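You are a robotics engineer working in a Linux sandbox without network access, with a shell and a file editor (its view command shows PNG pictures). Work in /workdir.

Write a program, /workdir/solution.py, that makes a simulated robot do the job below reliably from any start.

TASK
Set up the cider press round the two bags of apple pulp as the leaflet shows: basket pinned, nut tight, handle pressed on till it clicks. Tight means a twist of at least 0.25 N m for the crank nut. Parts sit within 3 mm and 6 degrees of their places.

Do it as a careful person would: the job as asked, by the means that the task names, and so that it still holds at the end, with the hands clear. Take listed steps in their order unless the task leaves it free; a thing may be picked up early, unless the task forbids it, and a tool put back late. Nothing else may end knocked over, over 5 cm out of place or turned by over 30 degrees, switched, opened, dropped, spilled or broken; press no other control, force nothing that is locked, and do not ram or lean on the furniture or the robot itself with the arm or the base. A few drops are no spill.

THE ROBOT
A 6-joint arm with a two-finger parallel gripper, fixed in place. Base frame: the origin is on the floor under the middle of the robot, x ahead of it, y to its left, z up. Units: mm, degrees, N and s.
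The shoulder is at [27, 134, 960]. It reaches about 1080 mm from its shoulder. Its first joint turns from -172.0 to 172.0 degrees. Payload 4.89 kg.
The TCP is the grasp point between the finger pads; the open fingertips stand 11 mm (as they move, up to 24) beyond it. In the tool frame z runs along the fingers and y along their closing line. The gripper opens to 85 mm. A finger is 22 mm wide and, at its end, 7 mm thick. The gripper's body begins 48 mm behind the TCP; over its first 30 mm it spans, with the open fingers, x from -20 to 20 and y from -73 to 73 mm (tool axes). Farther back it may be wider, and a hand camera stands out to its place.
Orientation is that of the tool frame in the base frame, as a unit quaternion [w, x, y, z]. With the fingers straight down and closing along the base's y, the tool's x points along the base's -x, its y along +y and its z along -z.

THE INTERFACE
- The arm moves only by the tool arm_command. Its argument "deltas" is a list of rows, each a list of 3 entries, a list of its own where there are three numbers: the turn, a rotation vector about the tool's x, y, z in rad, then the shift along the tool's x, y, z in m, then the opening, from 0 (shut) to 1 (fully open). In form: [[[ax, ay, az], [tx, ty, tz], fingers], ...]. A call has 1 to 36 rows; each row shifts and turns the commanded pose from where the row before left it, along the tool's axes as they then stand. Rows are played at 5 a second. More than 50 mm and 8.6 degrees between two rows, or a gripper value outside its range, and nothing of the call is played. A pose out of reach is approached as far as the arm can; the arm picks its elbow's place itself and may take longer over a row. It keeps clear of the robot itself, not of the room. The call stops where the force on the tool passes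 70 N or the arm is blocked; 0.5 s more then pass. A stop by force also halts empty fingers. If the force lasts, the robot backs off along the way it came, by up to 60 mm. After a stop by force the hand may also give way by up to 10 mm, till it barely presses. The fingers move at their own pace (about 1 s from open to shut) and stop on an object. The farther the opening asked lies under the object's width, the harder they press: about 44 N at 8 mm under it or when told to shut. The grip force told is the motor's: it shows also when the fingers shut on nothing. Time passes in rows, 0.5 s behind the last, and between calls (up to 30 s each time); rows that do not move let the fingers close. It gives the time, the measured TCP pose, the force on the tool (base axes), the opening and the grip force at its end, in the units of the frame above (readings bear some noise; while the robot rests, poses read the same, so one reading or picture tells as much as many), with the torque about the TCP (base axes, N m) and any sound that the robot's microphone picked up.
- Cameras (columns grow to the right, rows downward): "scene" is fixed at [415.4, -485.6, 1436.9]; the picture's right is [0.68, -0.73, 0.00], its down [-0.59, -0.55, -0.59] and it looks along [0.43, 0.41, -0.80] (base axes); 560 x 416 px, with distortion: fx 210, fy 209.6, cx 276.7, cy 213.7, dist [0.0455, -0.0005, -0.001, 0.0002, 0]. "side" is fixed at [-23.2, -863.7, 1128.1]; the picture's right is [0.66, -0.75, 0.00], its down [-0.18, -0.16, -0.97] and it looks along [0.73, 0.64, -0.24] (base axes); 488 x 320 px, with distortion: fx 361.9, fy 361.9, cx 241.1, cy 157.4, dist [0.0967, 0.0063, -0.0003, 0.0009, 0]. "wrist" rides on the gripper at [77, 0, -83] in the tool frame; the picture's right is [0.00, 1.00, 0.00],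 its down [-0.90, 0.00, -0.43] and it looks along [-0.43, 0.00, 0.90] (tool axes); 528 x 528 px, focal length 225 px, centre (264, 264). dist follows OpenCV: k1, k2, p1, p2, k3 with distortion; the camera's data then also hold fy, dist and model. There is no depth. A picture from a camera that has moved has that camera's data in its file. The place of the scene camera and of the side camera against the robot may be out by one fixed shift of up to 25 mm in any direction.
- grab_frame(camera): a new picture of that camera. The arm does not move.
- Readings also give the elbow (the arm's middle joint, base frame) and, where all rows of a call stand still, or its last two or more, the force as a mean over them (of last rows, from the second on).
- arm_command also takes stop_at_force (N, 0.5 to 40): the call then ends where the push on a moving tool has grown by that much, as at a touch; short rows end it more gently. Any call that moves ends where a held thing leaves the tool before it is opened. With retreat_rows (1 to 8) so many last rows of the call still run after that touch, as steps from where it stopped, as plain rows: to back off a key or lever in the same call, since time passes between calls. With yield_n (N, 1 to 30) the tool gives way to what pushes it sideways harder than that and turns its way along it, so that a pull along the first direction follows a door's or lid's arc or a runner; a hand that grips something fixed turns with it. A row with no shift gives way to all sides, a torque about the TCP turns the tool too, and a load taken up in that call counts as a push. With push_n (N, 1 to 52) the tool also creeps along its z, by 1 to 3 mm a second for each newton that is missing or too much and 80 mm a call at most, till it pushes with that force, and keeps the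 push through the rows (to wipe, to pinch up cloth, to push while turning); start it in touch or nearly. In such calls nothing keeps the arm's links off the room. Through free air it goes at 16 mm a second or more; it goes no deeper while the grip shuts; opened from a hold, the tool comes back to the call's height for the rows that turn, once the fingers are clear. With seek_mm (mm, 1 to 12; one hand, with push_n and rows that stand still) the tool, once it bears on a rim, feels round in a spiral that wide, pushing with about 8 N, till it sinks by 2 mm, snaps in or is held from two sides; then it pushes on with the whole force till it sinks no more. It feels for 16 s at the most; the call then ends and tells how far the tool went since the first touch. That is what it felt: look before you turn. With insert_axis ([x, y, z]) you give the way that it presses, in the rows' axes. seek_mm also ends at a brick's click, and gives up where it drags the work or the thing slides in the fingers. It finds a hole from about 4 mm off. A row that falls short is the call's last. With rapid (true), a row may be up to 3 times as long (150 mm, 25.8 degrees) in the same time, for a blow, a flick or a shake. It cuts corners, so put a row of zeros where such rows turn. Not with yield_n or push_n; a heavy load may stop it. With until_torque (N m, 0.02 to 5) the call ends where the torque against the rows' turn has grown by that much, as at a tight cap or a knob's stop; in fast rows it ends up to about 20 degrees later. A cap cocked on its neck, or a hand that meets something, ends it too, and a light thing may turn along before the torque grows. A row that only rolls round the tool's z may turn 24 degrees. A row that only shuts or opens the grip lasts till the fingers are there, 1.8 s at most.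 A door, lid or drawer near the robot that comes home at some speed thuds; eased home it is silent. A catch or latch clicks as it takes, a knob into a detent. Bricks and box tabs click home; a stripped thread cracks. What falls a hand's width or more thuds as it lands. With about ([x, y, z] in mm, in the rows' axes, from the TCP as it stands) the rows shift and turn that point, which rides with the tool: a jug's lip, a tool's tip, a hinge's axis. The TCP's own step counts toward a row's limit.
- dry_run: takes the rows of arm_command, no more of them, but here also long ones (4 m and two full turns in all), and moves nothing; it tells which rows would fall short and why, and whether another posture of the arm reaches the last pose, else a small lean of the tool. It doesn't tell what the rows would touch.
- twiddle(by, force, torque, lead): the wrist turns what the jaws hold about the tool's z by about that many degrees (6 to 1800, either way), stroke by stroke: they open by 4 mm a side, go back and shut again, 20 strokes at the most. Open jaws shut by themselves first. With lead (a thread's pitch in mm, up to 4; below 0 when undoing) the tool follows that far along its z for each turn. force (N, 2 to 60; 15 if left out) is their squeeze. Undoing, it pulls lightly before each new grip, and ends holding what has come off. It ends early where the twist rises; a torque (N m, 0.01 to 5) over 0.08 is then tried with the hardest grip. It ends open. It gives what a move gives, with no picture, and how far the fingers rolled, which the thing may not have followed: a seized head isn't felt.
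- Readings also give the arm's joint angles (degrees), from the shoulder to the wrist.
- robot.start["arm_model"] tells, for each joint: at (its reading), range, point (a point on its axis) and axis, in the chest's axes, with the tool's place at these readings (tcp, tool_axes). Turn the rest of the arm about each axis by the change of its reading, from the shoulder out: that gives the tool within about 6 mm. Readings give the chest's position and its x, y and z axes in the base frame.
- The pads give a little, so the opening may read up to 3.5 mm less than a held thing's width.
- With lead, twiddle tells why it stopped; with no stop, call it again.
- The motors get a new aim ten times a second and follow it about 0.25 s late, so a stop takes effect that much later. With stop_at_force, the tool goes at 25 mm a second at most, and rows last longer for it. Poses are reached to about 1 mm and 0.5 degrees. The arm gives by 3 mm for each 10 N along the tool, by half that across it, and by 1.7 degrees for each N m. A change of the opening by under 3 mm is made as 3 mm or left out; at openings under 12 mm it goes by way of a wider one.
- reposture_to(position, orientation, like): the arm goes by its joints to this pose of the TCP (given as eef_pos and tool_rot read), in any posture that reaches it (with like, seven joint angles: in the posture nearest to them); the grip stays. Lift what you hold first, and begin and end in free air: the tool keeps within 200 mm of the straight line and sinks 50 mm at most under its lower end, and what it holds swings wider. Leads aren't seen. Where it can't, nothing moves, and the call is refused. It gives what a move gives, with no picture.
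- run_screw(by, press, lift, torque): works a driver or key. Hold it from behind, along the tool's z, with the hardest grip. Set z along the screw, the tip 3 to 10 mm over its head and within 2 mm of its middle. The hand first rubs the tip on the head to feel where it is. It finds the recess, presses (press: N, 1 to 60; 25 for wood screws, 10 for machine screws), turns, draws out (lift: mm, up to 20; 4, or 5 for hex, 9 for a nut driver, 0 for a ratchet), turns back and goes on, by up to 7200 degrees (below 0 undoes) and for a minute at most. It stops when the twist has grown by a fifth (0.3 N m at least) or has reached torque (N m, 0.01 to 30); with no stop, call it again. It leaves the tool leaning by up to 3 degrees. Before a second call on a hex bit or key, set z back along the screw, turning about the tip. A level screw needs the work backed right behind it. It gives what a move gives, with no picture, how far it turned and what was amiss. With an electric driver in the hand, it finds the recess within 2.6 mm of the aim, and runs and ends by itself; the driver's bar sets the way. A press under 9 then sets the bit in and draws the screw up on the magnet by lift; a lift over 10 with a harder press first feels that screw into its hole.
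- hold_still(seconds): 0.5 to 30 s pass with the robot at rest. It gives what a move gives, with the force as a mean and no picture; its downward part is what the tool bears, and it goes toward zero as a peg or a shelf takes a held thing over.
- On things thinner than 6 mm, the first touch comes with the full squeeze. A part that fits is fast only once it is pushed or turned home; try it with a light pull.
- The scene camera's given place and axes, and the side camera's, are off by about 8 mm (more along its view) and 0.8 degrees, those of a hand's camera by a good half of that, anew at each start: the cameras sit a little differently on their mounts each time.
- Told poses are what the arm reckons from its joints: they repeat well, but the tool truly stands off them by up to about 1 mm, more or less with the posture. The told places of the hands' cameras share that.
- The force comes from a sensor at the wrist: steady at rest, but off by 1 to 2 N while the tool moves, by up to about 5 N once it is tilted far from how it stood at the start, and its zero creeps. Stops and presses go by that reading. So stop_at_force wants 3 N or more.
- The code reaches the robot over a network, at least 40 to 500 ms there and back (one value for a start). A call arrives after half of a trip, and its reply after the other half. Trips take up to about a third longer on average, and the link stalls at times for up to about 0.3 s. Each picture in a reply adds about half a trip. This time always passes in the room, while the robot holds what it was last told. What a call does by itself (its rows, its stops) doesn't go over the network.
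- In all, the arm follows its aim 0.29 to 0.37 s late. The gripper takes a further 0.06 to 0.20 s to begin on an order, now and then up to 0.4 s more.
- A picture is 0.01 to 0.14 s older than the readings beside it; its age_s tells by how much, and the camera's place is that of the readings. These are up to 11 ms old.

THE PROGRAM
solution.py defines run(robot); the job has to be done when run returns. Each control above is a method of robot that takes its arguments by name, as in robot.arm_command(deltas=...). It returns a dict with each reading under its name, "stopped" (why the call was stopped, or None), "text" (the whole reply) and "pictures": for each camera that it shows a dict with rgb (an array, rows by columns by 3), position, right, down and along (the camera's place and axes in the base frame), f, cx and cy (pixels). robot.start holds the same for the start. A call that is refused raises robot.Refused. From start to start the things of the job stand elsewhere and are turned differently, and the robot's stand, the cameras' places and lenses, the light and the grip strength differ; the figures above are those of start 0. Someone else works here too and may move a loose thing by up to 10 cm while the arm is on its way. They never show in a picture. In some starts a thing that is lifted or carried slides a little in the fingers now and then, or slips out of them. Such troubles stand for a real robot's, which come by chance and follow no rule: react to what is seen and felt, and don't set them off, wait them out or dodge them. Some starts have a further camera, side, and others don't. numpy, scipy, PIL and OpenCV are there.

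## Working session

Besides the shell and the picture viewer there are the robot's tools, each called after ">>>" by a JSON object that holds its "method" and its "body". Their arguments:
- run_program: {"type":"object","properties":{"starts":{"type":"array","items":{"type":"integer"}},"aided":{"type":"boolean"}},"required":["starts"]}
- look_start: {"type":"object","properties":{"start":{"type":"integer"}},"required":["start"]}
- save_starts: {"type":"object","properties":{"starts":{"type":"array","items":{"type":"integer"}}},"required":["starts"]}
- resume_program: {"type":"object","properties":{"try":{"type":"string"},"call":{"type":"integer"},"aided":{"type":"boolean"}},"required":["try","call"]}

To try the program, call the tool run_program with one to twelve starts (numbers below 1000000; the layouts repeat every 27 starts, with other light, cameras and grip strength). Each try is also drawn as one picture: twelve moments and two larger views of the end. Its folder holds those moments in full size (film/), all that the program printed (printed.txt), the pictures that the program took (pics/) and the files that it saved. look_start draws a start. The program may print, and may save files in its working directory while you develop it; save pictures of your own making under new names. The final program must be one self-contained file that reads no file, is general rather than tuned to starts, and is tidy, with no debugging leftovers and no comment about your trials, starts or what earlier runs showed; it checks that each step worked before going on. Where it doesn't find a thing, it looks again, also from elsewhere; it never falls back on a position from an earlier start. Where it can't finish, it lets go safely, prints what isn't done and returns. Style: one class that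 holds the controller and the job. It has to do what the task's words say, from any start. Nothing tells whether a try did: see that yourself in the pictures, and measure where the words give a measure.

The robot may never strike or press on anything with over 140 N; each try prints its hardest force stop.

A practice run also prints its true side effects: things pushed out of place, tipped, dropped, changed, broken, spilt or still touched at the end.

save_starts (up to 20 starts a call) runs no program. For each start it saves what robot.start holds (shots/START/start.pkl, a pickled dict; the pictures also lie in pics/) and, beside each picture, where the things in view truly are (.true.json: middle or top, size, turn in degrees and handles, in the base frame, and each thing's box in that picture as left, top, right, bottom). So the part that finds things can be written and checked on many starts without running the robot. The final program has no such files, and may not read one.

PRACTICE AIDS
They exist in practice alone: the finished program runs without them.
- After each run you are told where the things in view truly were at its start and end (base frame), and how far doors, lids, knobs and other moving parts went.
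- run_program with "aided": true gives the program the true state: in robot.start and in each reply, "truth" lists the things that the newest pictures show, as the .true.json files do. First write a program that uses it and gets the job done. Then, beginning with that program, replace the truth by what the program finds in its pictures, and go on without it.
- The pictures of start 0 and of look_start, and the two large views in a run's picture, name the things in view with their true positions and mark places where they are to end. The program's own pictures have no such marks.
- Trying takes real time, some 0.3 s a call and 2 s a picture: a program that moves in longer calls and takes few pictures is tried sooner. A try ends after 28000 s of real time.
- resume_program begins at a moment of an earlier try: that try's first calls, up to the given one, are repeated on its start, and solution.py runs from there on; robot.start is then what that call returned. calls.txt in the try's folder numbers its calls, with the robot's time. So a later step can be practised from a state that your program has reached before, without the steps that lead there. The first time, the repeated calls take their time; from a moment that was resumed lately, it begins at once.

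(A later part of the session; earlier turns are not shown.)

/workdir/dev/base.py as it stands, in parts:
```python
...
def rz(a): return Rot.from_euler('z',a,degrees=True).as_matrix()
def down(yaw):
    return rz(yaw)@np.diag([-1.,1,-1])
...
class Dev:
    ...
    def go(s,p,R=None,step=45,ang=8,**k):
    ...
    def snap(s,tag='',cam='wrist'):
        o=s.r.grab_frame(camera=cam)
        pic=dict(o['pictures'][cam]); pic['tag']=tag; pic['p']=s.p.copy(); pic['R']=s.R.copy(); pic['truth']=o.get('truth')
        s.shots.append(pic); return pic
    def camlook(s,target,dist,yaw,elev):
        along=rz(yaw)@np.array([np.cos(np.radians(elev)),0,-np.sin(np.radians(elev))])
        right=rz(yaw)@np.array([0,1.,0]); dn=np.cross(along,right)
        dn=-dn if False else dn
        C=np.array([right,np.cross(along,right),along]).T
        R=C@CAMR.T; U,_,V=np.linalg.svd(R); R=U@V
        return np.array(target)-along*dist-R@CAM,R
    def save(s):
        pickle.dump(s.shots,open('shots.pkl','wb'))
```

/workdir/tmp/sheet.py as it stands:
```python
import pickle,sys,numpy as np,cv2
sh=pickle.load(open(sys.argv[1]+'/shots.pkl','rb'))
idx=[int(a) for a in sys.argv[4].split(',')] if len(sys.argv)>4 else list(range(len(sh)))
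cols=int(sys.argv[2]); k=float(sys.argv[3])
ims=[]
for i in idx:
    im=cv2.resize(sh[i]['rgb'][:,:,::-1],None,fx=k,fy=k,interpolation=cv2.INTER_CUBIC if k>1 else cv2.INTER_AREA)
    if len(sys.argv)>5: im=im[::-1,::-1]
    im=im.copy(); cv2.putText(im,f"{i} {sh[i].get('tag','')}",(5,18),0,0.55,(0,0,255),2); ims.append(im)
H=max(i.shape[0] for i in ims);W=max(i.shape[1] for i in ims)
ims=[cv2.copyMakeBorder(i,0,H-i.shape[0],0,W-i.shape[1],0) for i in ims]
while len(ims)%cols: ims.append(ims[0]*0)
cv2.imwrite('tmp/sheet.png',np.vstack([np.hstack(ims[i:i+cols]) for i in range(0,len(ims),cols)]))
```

```bash
cd /workdir; cat > dev/e2.py <<'E'
def run(robot):
    d=Dev(robot)
    T={}
    for t in robot.start['truth']: T.setdefault(t['name'],[]).append(t)
    c=np.array([978,-83,868.]); yaw=7
    up=rz(yaw)@np.array([.5,0,.866]); lf=rz(yaw)@np.array([0,1.,0])
    p,R=d.camlook(c,330,yaw,35); d.go(p+[0,0,30],R)
    for v,y in [(55,0),(55,-80),(55,-150),(-20,150),(-20,75),(-20,0),(-20,-80),(-20,-150),(-85,-120),(-85,40),(-85,160)]:
        p,R=d.camlook(c+up*(v+12)+lf*y,136,yaw,30)
        d.go(p,R)
        d.snap('leaf')
    p,R=d.camlook(c,250,yaw,35); d.go(p+[0,0,30],R)
    d.go([700,-54,1000],down(0))
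    for name in ['press pan','drain grid','apple pulp bag','black basket half','red basket half','basket pin','pressing board','press block','thrust plate','crank nut','crank handle']:
        t=T[name][-1]; c=np.array(t['centre']); top=t['foot_top_z'][1]
        first=True
        for yaw,elev in [(0,90),(0,50),(90,55),(-90,55),(150,60)]:
            tgt=c.copy()
            if name=='press pan': tgt[2]=790
            dist=135
            while True:
                p,R=d.camlook(tgt,dist,yaw,elev)
                need=935 if name=='press pan' else max(top+32,835 if 'half' in name or 'bag' in name else 0)
                if p[2]>=need: break
                dist+=4
            if first: d.go([d.p[0],d.p[1],960]); d.go([p[0],p[1],960],R); first=False
            elif name!='press pan':
                d.go(d.p+[0,0,60]); d.go(p+[0,0,60],R)
            d.go(p,R); d.snap(name)
        d.go([d.p[0],d.p[1],960],down(75))
    d.save()
E
cat dev/base.py dev/e2.py > solution.py
```

```text
(no output)
```

>>> {"method": "run_program", "body": {"starts": [20], "aided": true}}

```text
start 20: the program ran to its end; ended at 311 s after 248 calls; force stops 0; side effects: none; picture: runs/005_start20/film.png
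truly, at the start (base frame, mm): press pan middle [675.0, -54.0, 820.0], turned -87.0 degrees; drain grid middle [760.0, -232.0, 746.0], turned -90.0 degrees; apple pulp bag middle [675.0, 170.0, 761.0], turned 89.0 degrees; apple pulp bag middle [526.0, -393.0, 761.0], turned -61.0 degrees; black basket half middle [782.0, 178.0, 770.0], turned -82.0 degrees; red basket half middle [514.0, 177.0, 770.0], turned 3.0 degrees; basket pin middle [494.0, -36.0, 743.0], turned -52.0 degrees; basket pin middle [536.0, 38.0, 743.0], turned -168.0 degrees; pressing board middle [528.0, -236.0, 750.0], turned -177.0 degrees; pressing board middle [635.0, -245.0, 750.0], turned 92.0 degrees; press block middle [801.0, -409.0, 747.0], turned 76.0 degrees; press block middle [682.0, -465.0, 747.0], turned 167.0 degrees; thrust plate middle [793.0, 375.0, 745.0], turned -78.0 degrees; crank nut middle [798.0, -485.0, 750.0], turned -160.0 degrees; crank handle middle [779.0, -334.0, 746.0], turned 22.0 degrees
truly, at the end (base frame, mm): press pan middle [675.0, -54.0, 820.0], turned -87.0 degrees; drain grid middle [829.0, -195.0, 746.0], turned -89.0 degrees; apple pulp bag middle [675.0, 170.0, 761.0], turned 89.0 degrees; apple pulp bag middle [526.0, -393.0, 761.0], turned -61.0 degrees; black basket half middle [782.0, 178.0, 770.0], turned -82.0 degrees; red basket half middle [514.0, 177.0, 770.0], turned 3.0 degrees; basket pin middle [494.0, -36.0, 743.0], turned -52.0 degrees; basket pin middle [536.0, 38.0, 743.0], turned -168.0 degrees; pressing board middle [528.0, -236.0, 750.0], turned -177.0 degrees; pressing board middle [635.0, -245.0, 750.0], turned 92.0 degrees; press block middle [801.0, -409.0, 747.0], turned 76.0 degrees; press block middle [682.0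, -465.0, 747.0], turned 167.0 degrees; thrust plate middle [793.0, 375.0, 745.0], turned -78.0 degrees; crank nut middle [798.0, -485.0, 750.0], turned -160.0 degrees; crank handle middle [779.0, -334.0, 746.0], turned 22.0 degrees; leaflet middle [987.0, -82.0, 868.0], turned -83.0 degrees
0.2  860.5] err [-0.4 -0.1 -0.5] 0.25 None [0.0, 0.3, 0.1] [-41.9, 66.7, 0.0, 26.2, 88.6, 91.1, 168.1] t 283.9 []
go [ 789.6 -480.2  800.5] err [0.3 0.4 0.3] 0.4 None [-0.1, 0.3, 0.3] [-42.0, 68.6, 0.0, 31.0, 95.2, 90.7, 167.9] t 285.0 []
go [ 789.9 -479.8  960. ] err [  -0.6   -1.  -142.1] 67.65 None [-0.5, 0.5, -0.3] [-42.2, 67.4, 0.0, 31.1, 94.5, 90.1, 175.2] t 286.3 []
go [ 789.3 -480.8  960. ] err [0.2 1.1 0. ] 0.28 None [-0.9, 0.0, -0.3] [-42.1, 71.6, 0.0, 1.6, 69.6, 90.1, 175.2] t 287.9 []
go [ 812.6 -334.   960. ] err [ -23.6 -145.4   -0.4] 143.99 None [-0.6, -0.2, -0.4] [-42.1, 71.6, 0.0, 1.6, 69.4, 90.1, 175.2] t 288.8 []
go [ 812.6 -334.   792.9] err [ -24.1 -146.4  166.2] 143.99 None [0.1, 0.2, -0.6] [-42.2, 71.8, 0.0, 1.1, 69.1, 90.1, 175.1] t 289.8 []
go [ 788.5 -480.4 1019.1] err [ -1.2   0.8 -49.4] 0.58 None [-0.9, 0.7, -0.5] [-42.2, 70.8, 0.0, 1.8, 69.2, 90.0, 175.1] t 290.9 []
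go [ 784.9 -334.   851.2] err [   1.9 -145.   118.6] 142.8 None [-0.2, 0.5, 0.0] [-42.2, 70.0, 0.0, 3.3, 69.8, 90.0, 175.1] t 291.9 []
go [ 784.9 -334.   791.2] err [   1.6 -145.3  178.3] 142.38 None [-0.6, 0.7, -1.2] [-42.4, 69.2, 0.0, 5.0, 70.7, 89.6, 175.4] t 292.8 []
go [ 786.5 -479.3 1029.5] err [ -1.3   0.8 -50.5] 0.26 None [0.1, -0.1, -0.2] [-42.4, 70.3, 0.0, 1.4, 68.4, 89.6, 175.3] t 293.9 []
go [ 779.  -326.5  853.8] err [   5.7 -151.6  125. ] 52.58 None [-0.6, 0.9, -0.7] [-42.4, 69.3, 0.0, 3.5, 69.4, 89.7, 175.3] t 294.9 []
go [ 779.  -326.5  793.8] err [   4.2 -149.6  181.8] 52.53 None [-0.3, 0.6, 0.0] [-42.5, 66.2, 0.0, 10.2, 73.0, 89.2, 175.2] t 295.8 []
go [ 783.2 -476.1 1035.6] err [ -1.3   0.9 -40.3] 0.51 None [-0.3, 0.2, -0.8] [-42.5, 67.5, 0.0, 4.8, 69.3, 89.1, 175.2] t 296.9 []
go [ 779.  -341.5  853.8] err [ 0.3 -0.2  0.2] 0.2 None [0.9, -1.6, 0.2] [-32.7, 47.4, 0.0, 67.2, 119.7, 98.0, 56.8] t 300.9 []
go [ 779.  -341.5  793.8] err [-0.9  0.4 -0.2] 0.18 None [0.7, -0.9, 0.1] [-32.7, 51.4, 0.0, 69.6, 125.9, 98.0, 56.9] t 302.0 []
go [ 778.1 -341.1  853.6] err [ 0.5 -0.3  0.3] 0.0 None [1.0, -1.0, -0.1] [-32.7, 47.3, 0.0, 67.4, 119.8, 98.0, 56.9] t 303.3 []
go [ 768.9 -328.2  853. ] err [-0.1 -0.3  0.3] 0.26 None [-0.1, -0.3, -0.2] [-34.7, 49.1, 0.0, 61.2, 105.8, 90.2, 175.2] t 307.3 []
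go [ 768.9 -328.2  793. ] err [ 0.5  0.1 -0.3] 0.31 None [0.3, 0.5, 0.1] [-34.6, 52.8, 0.0, 63.8, 112.2, 90.2, 175.6] t 309.3 []
go [ 769.4 -328.1  960. ] err [  -0.5   -0.7 -167.6] 74.84 None [-0.5, 0.4, 0.1] [-34.7, 52.8, 0.0, 63.8, 112.2, 90.2, 175.6] t 311.4 []
```

```bash
cd /workdir; head -16 runs/005_start20/printed.txt | cut -c1-170; python3 - <<'E'
import pickle,numpy as np,cv2
sh=pickle.load(open('runs/005_start20/shots.pkl','rb'))
ims=[]
for i in range(11):
    im=sh[i]['rgb'][::-1,::-1,::-1][150:420,130:400]
    im=cv2.resize(im,None,fx=1.85,fy=1.85,interpolation=cv2.INTER_CUBIC)
    im=(255*np.clip(im/200,0,1)**0.6).astype(np.uint8)
    ims.append(im)
ims.append(ims[0]*0)
cv2.imwrite('tmp/sheet.png',np.vstack([np.hstack(ims[i:i+4]) for i in range(0,12,4)]))
print([(i,s['tag']) for i,s in enumerate(sh)][11::5])
E
```

```text
go [ 816.7 -102.8 1052.8] err [-0.4  0.1 -0.1] 0.13 None [0.6, -0.9, 0.5] [-22.4, 24.3, 0.0, 84.8, 135.2, 76.0, -26.0] t 2.3 []
go [1004.   -79.8  969. ] err [0.  0.9 1.6] 0.3 None [-2.3, -1.2, 2.4] [-16.3, 52.9, 0.0, 51.8, 136.8, 76.9, -19.6] t 4.1 []
go [1013.7 -159.2  969. ] err [ 0.7 -0.7 -1. ] 0.25 None [0.2, -0.2, 0.6] [-21.4, 56.9, 0.0, 44.3, 132.4, 74.2, -24.1] t 5.5 []
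go [1022.2 -228.7  969. ] err [-0.3  0.4  0.1] 0.41 None [0.0, -0.4, 0.7] [-25.4, 61.9, 0.0, 34.2, 126.1, 72.8, -27.6] t 7.8 []
go [948.5  64.5 904.1] err [ 0.1 -0.6  0. ] 0.41 None [-0.7, -0.9, 0.1] [-6.5, 48.5, 0.0, 71.0, 153.0, 82.7, -11.3] t 11.0 []
go [957.6  -9.9 904.1] err [-0.4  0.2  0.3] 0.5 None [-0.2, -0.7, -0.4] [-12.2, 49.2, 0.0, 69.4, 151.6, 78.9, -16.3] t 12.3 []
go [966.7 -84.4 904.1] err [ 0.3 -0.6 -0.2] 0.21 None [-0.1, -0.8, -0.2] [-17.4, 51.2, 0.0, 65.5, 148.7, 76.4, -20.4] t 13.7 []
go [ 976.5 -163.8  904.1] err [-0.5  0.2 -0.5] 0.39 None [0.1, -0.3, 0.1] [-22.5, 54.2, 0.0, 59.1, 143.7, 74.1, -25.2] t 15.3 []
go [ 985.  -233.3  904.1] err [0.5 0.3 0.1] 0.22 None [-0.4, -0.6, 0.3] [-26.9, 58.1, 0.0, 51.4, 139.2, 71.6, -29.1] t 16.8 []
go [ 949.1 -207.4  847.8] err [0.  0.  0.7] 0.11 None [-0.1, -1.1, 0.0] [-26.4, 55.7, 0.0, 65.2, 150.8, 71.8, -28.5] t 18.2 []
go [929.6 -48.6 847.8] err [0.1 0.9 0.4] 0.03 None [-0.2, -0.5, 0.6] [-15.5, 50.4, 0.0, 76.7, 159.4, 77.5, -18.8] t 19.9 []
go [915.   70.5 847.8] err [ 1.  -0.7  0.1] 0.03 None [-0.7, -1.0, 0.6] [-6.5, 49.1, 0.0, 79.8, 162.5, 82.4, -11.1] t 21.4 []
go [ 881.8  -94.8 1006.9] err [-0.4  0.7 -0.1] 0.06 None [0.0, -0.2, -0.5] [-19.6, 34.8, 0.0, 75.6, 137.1, 77.2, -23.6] t 23.5 []
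go [ 700  -54 1000] err [ 0.1 -0.8 -0.3] 0.36 None [0.0, -0.2, -0.8] [-17.0, 21.1, 0.0, 86.1, 107.3, 89.9, -17.1] t 25.3 []
go [700.1 -54.8 960. ] err [-0.4  0.7  0. ] 0.38 None [0.1, 0.4, -0.1] [-16.9, 22.9, 0.0, 89.5, 112.4, 89.9, -17.1] t 26.2 []
go [708.6 -54.  960. ] err [0.4 0.1 0. ] 0.33 None [0.2, 1.0, 0.1] [-14.3, 38.8, 0.0, 61.5, 75.6, 96.3, -12.6] t 27.8 []
[(11, 'press pan'), (16, 'drain grid'), (21, 'apple pulp bag'), (26, 'black basket half'), (31, 'red basket half'), (36, 'basket pin'), (41, 'pressing board'), (46, 'press block'), (51, 'thrust plate'), (56, 'crank nut'), (61, 'crank handle')]
```

View /workdir/tmp/sheet.png

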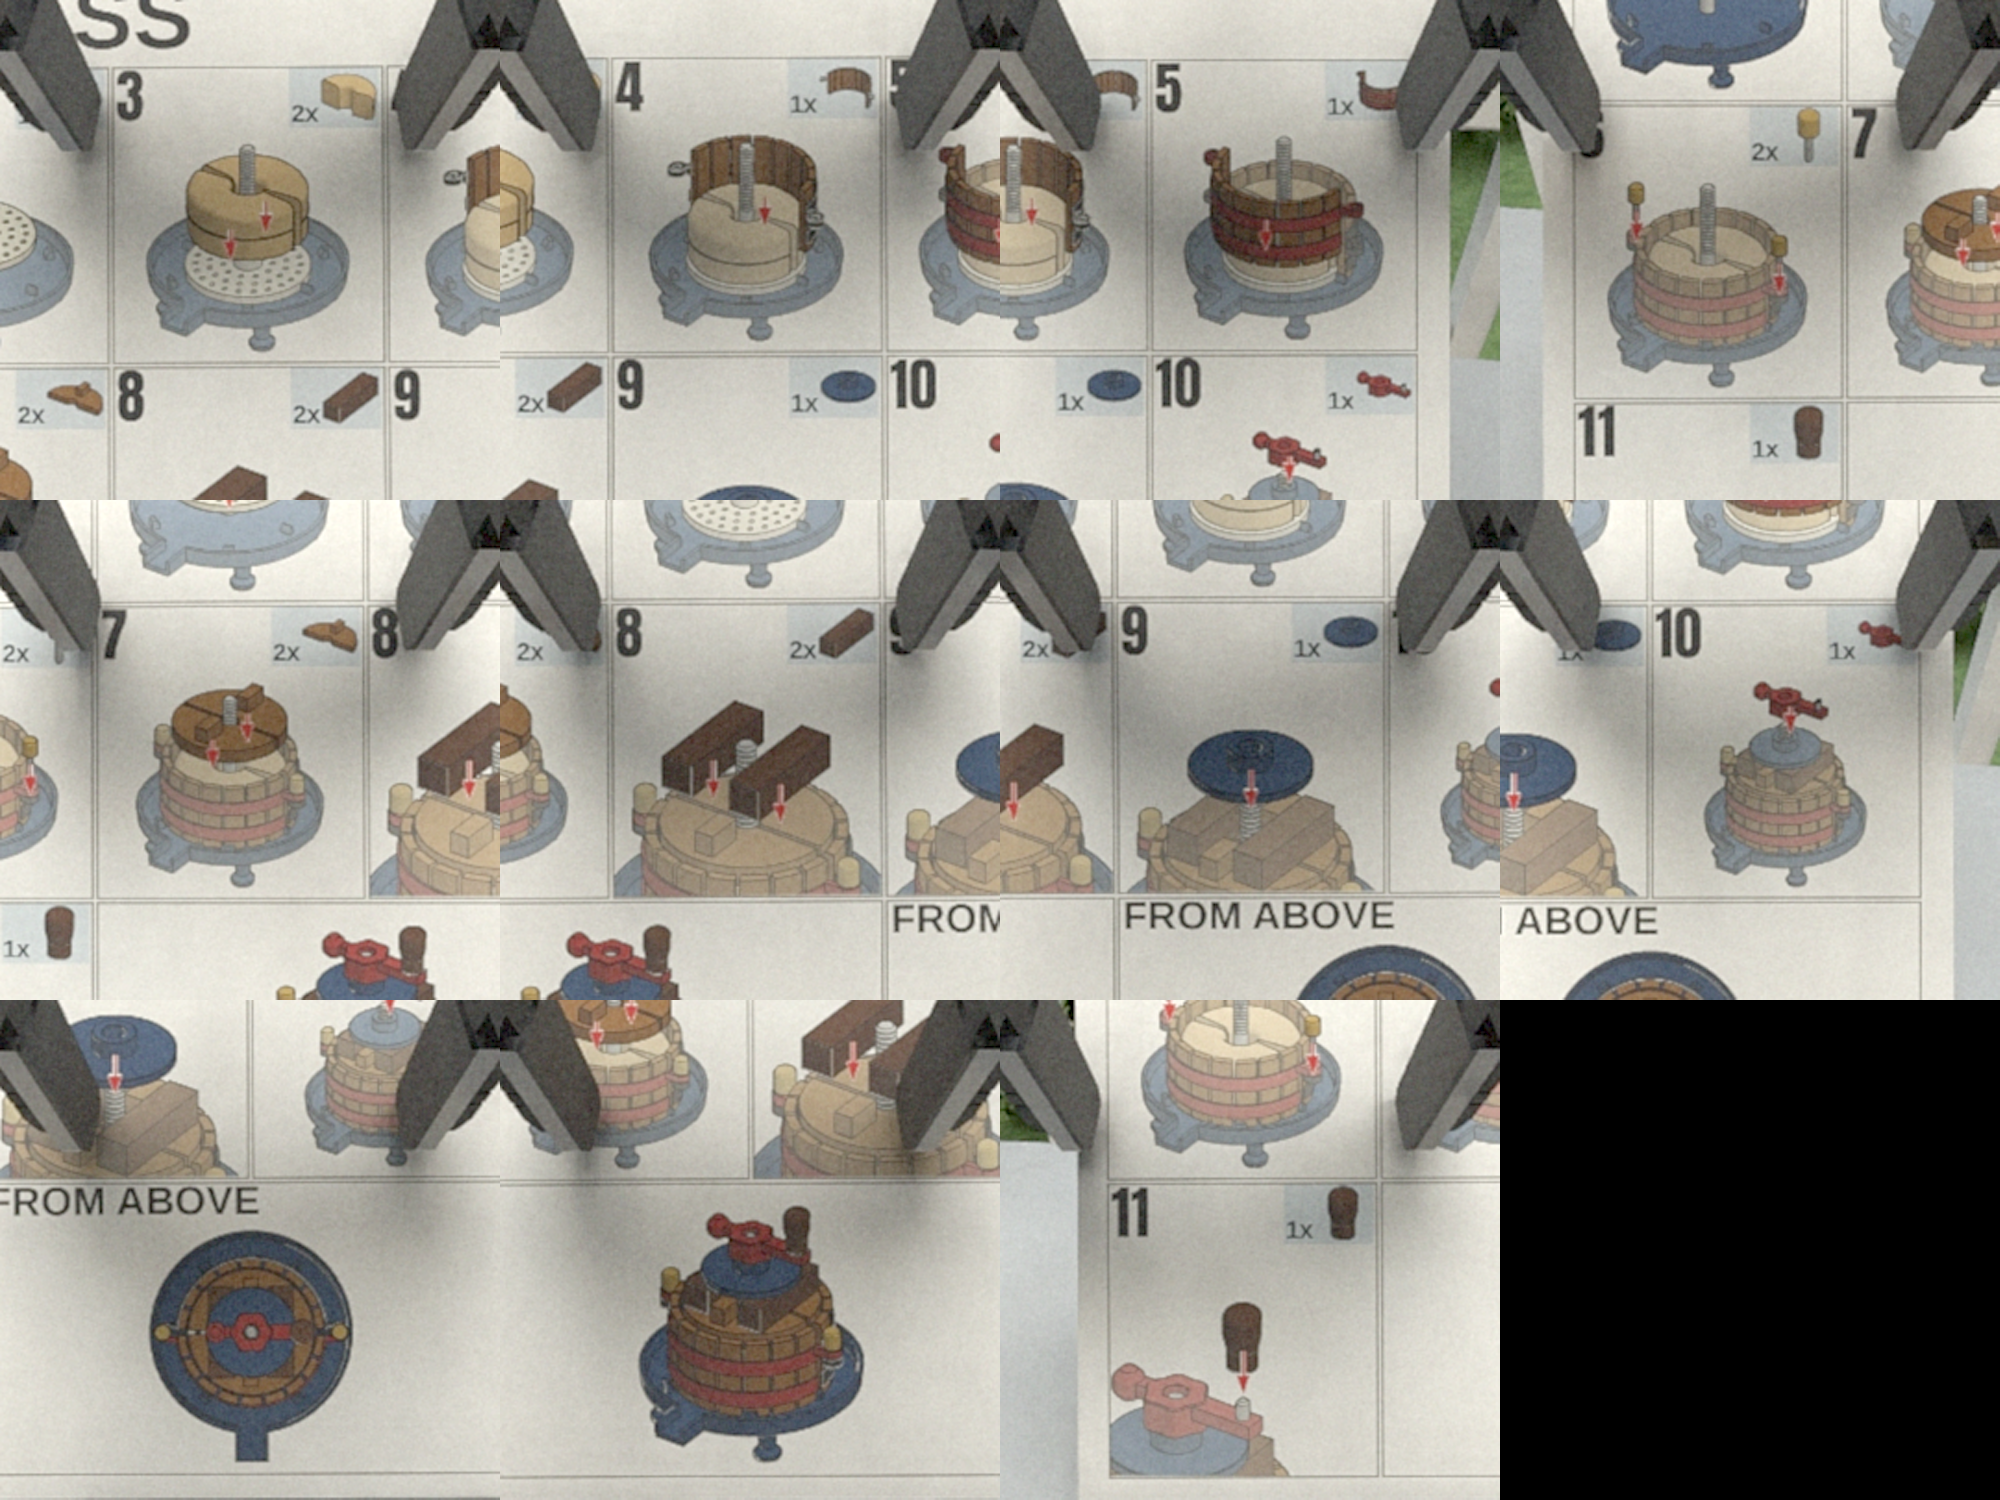

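```bash
cd /workdir; cat > tmp/crop.py <<'E'
import pickle,sys,numpy as np,cv2
sh=pickle.load(open(sys.argv[1]+'/shots.pkl','rb'))
idx=eval(sys.argv[2]); cols=int(sys.argv[3]); h=int(sys.argv[4]); out=int(sys.argv[5])
cy=int(sys.argv[6]) if len(sys.argv)>6 else 264
ims=[]
for i in idx:
    im=sh[i]['rgb'][:,:,::-1][max(0,cy-h):cy+h,264-h:264+h][::-1,::-1]
    im=cv2.resize(im,(out,out),interpolation=cv2.INTER_CUBIC)
    im=(255*np.clip(im/215,0,1)**0.65).astype(np.uint8)
    cv2.putText(im,str(i),(5,18),0,0.55,(0,0,255),2); ims.append(im)
while len(ims)%cols: ims.append(ims[0]*0)
cv2.imwrite('tmp/sheet.png',np.vstack([np.hstack(ims[i:i+cols]) for i in range(0,len(ims),cols)]))
E
python3 tmp/crop.py runs/005_start20 "[11,12,13,26,27,28,31,32,34]" 3 170 600; cp tmp/sheet.png tmp/s1.png;  python3 tmp/crop.py runs/005_start20 "[36,37,38,39,56,57,58,59,61,64,65,51,52,53,41,42]" 4 85 450; cp tmp/sheet.png tmp/s2.png
```

```text
(no output)
```

View /workdir/tmp/s1.png

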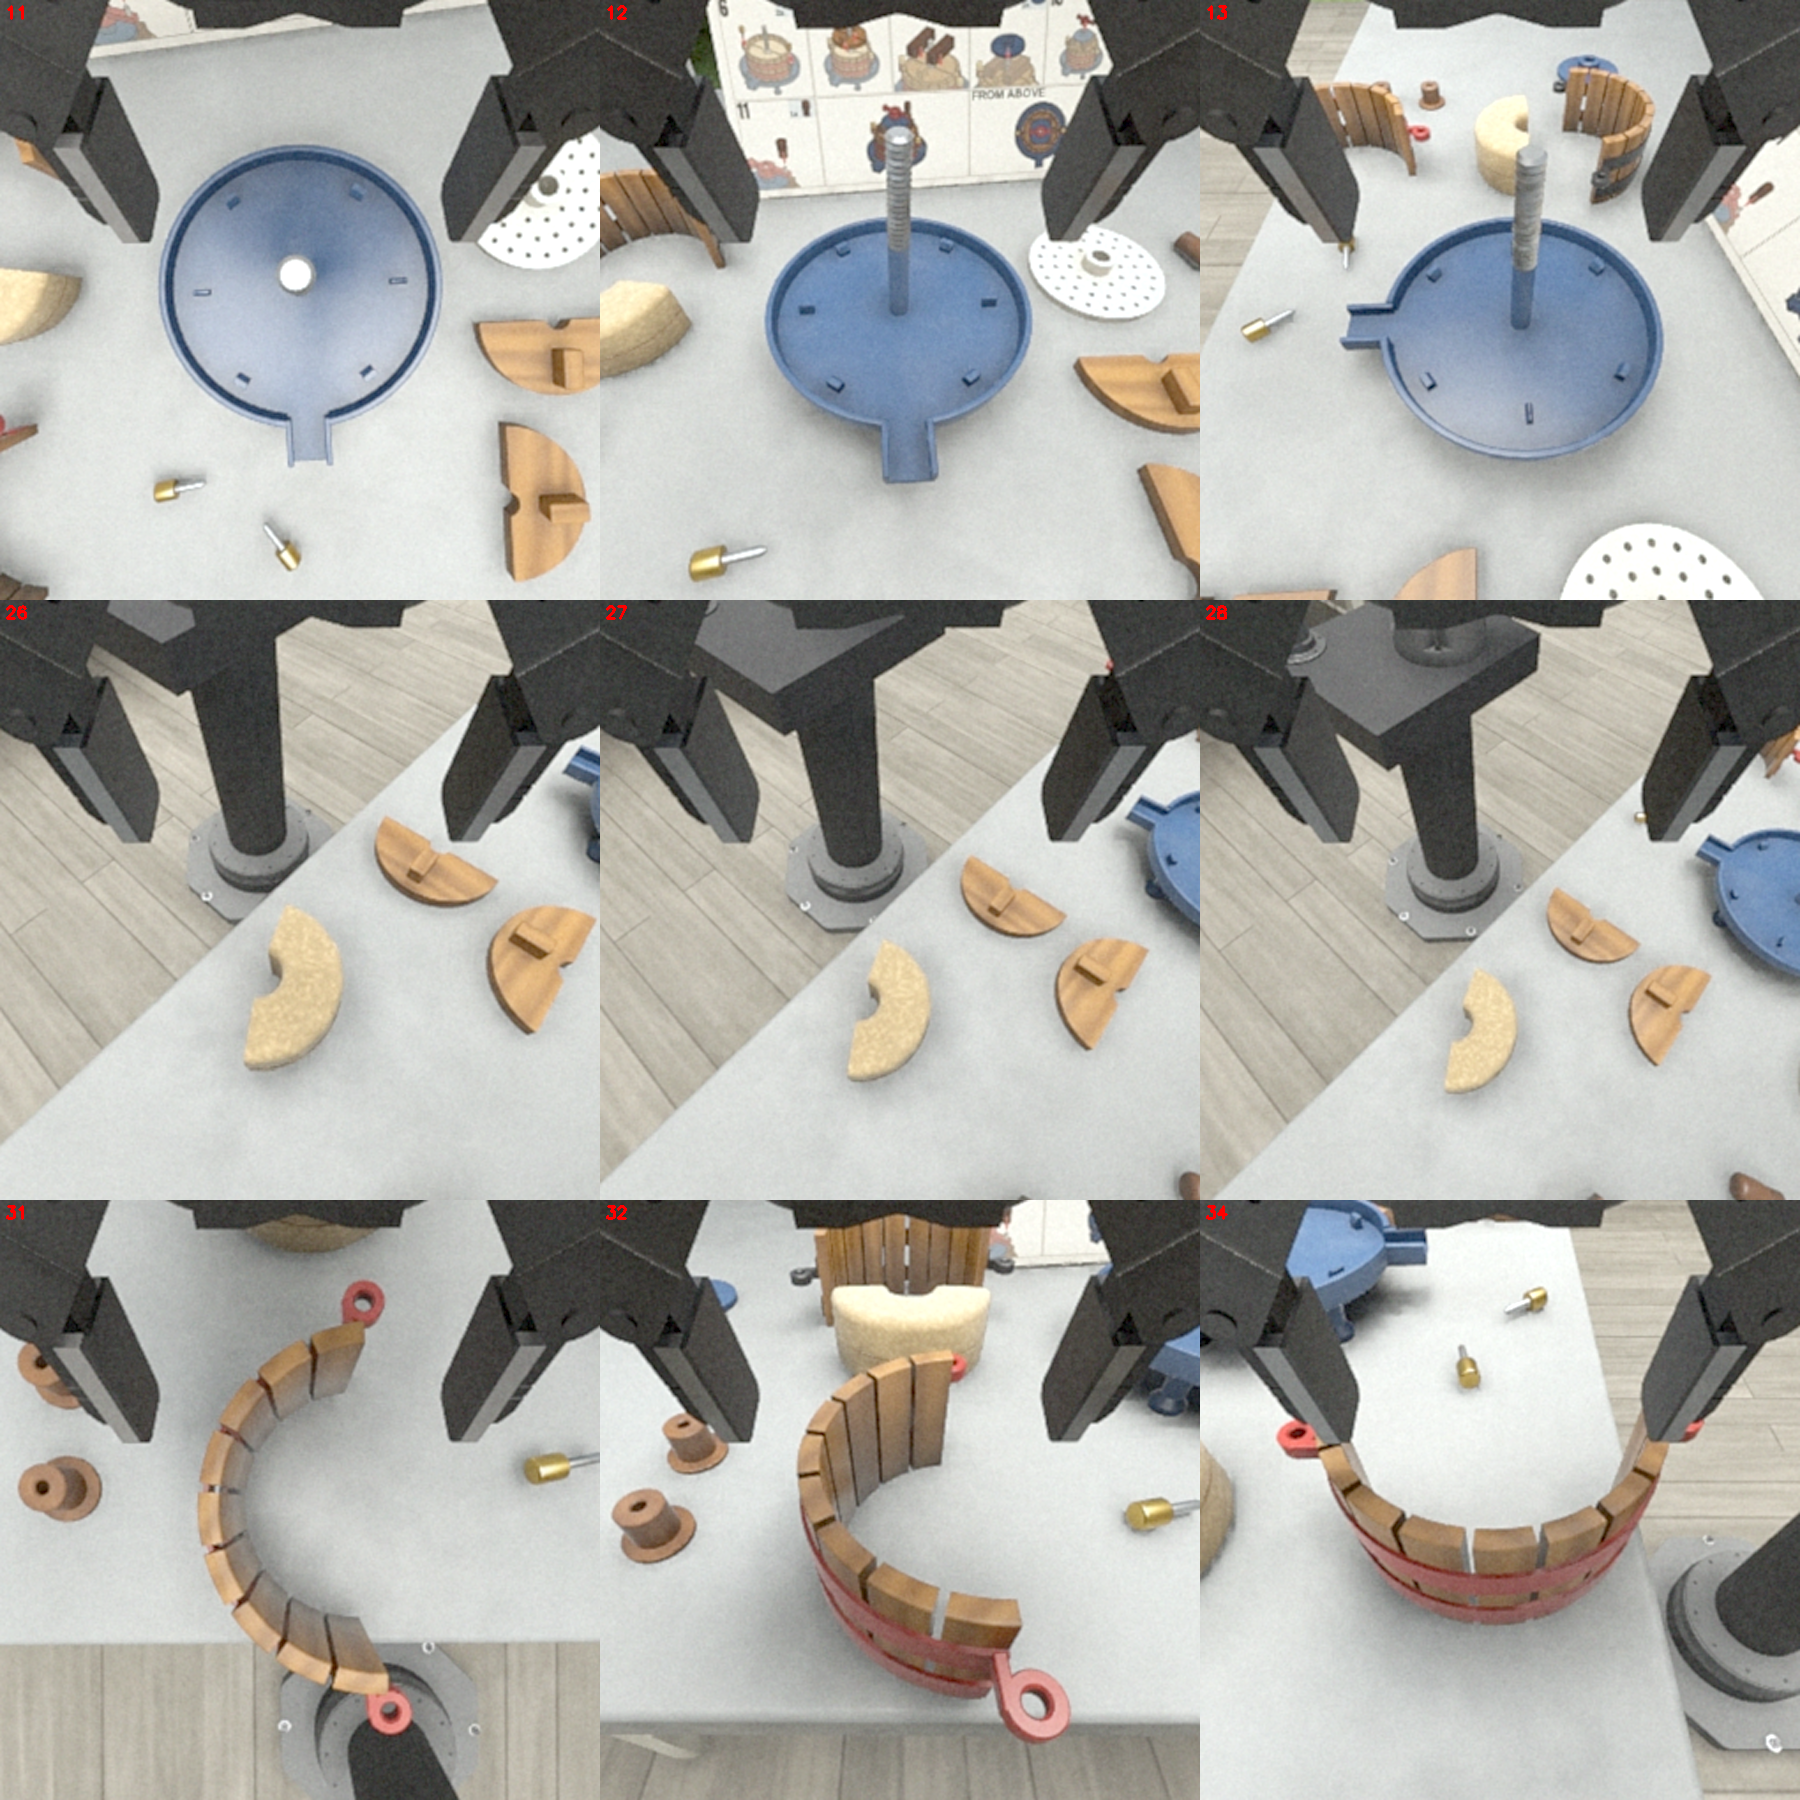

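View /workdir/tmp/s2.png

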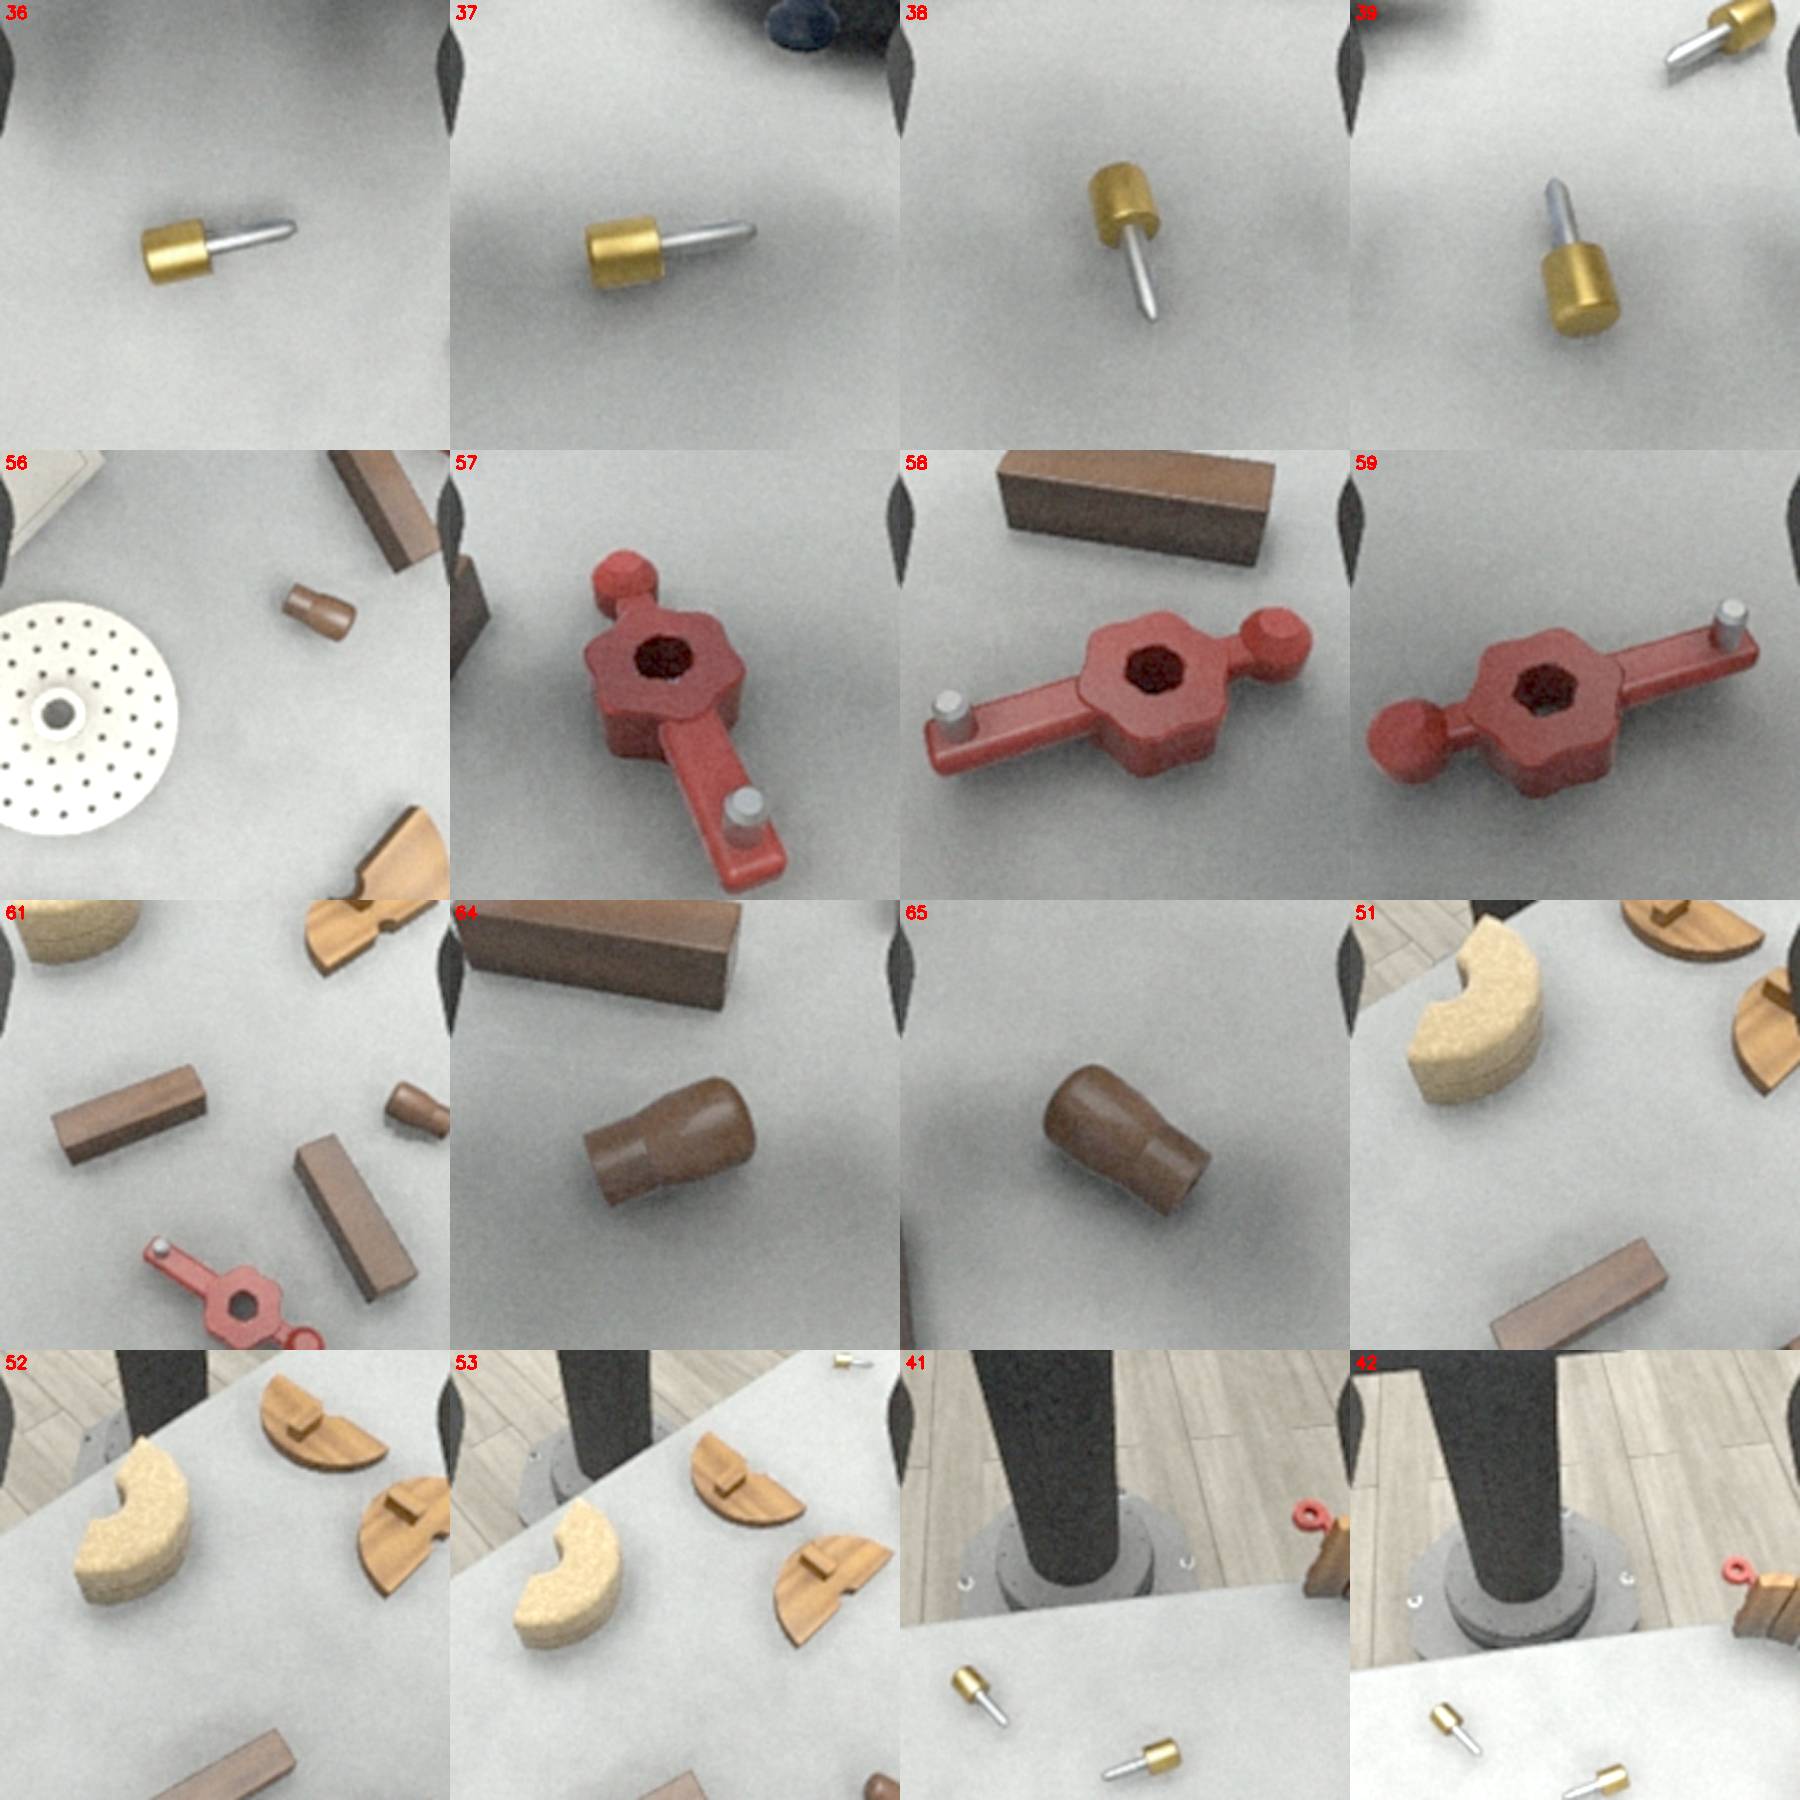

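```bash
cd /workdir
cat > dev/kin.py <<'E'
import numpy as np
def ik(p,R):
    z=R[:,2]; c=p-242*z-np.array([60,0,960.])
    q1=np.arctan2(c[1],c[0])-np.arcsin(134/np.hypot(c[0],c[1]))
    n=np.array([-np.sin(q1),np.cos(q1),0]); e=np.array([np.cos(q1),np.sin(q1),0])
    a=np.cross(z,n); a/=np.linalg.norm(a)
    w=c-100*a; d=np.hypot(w@e,w[2])
    roll=np.degrees(np.arctan2(a@R[:,1],-a@R[:,0]))
    return np.degrees(q1),d,roll
E
python3 - <<'E'
import re,json,glob,sys,numpy as np
sys.path.insert(0,'dev'); from kin import ik
exec(open('dev/base.py').read())
print(ik(np.array([397.7,221.2,1103.2]),down(0)), np.sqrt(425**2+392**2+2*425*392*np.cos(np.radians(108.8))))
for s in range(27):
    th={}
    for f in glob.glob(f'shots/{s}/pics/*.true.json'):
        for t in json.load(open(f))['things']: th[(t['name'],tuple(t['centre']))]=t
    out=[]
    for t in th.values():
        c=np.array(t['centre']); 
        if t['name']=='press pan':
            c=c+rz(t['yaw'])@[0,13.5,0]; c[2]=935
            out.insert(0,'PAN d=%.0f yaw-bearing=%.0f'%(ik(c,down(0))[1],t['yaw']+90-np.degrees(np.arctan2(c[1],c[0]-60)))); continue
        c[2]=t['foot_top_z'][1]+30
        d=ik(c,down(0))[1]
        if d>790 or d<330: out.append('%s %.0f'%(t['name'],d))
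    print(s,out)
E
```

```text
(np.float64(13.839448079058647), np.float64(476.68875668730124), np.float64(13.839448079058648)) 476.3507849780388
0 ['PAN d=690 yaw-bearing=15', 'press block 933', 'crank handle 842']
1 ['PAN d=651 yaw-bearing=6', 'thrust plate 791', 'crank nut 868']
2 ['PAN d=592 yaw-bearing=8', 'crank nut 797']
3 ['PAN d=651 yaw-bearing=9', 'apple pulp bag 859', 'press block 899']
4 ['PAN d=675 yaw-bearing=-8', 'crank nut 889']
5 ['PAN d=744 yaw-bearing=3', 'drain grid 805', 'apple pulp bag 812', 'crank nut 866']
6 ['PAN d=648 yaw-bearing=11', 'press block 813']
7 ['PAN d=773 yaw-bearing=92', 'drain grid 825', 'apple pulp bag 814', 'black basket half 806', 'press block 849', 'crank nut 884']
8 ['PAN d=688 yaw-bearing=15', 'pressing board 892', 'press block 841', 'press block 804']
9 ['PAN d=571 yaw-bearing=4']
10 ['PAN d=600 yaw-bearing=12', 'press block 908', 'crank nut 803']
11 ['PAN d=621 yaw-bearing=7', 'crank nut 868']
12 ['PAN d=682 yaw-bearing=-11', 'black basket half 870', 'crank nut 854']
13 ['PAN d=704 yaw-bearing=6', 'basket pin 854', 'press block 890', 'thrust plate 795', 'crank nut 818']
14 ['PAN d=665 yaw-bearing=185', 'drain grid 809', 'press block 917', 'crank nut 850']
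15 ['PAN d=674 yaw-bearing=8', 'press block 823', 'crank nut 876']
16 ['PAN d=624 yaw-bearing=8', 'crank nut 841']
17 ['PAN d=700 yaw-bearing=3', 'drain grid 819', 'crank nut 903']
18 ['PAN d=659 yaw-bearing=-2', 'black basket half 820', 'thrust plate 824', 'crank nut 883']
19 ['PAN d=805 yaw-bearing=10', 'drain grid 925', 'apple pulp bag 820', 'pressing board 807', 'press block 962', 'press block 804', 'crank nut 891']
20 ['PAN d=560 yaw-bearing=8', 'basket pin 320']
21 ['PAN d=675 yaw-bearing=1', 'black basket half 829', 'crank nut 827']
22 ['PAN d=598 yaw-bearing=17', 'crank nut 842']
23 ['PAN d=552 yaw-bearing=-35', 'apple pulp bag 301', 'black basket half 873', 'pressing board 251', 'press block 311']
24 ['PAN d=625 yaw-bearing=19', 'crank nut 841']
25 ['PAN d=585 yaw-bearing=10', 'press block 853', 'crank nut 844']
26 ['PAN d=666 yaw-bearing=4', 'apple pulp bag 803', 'press block 876']
```

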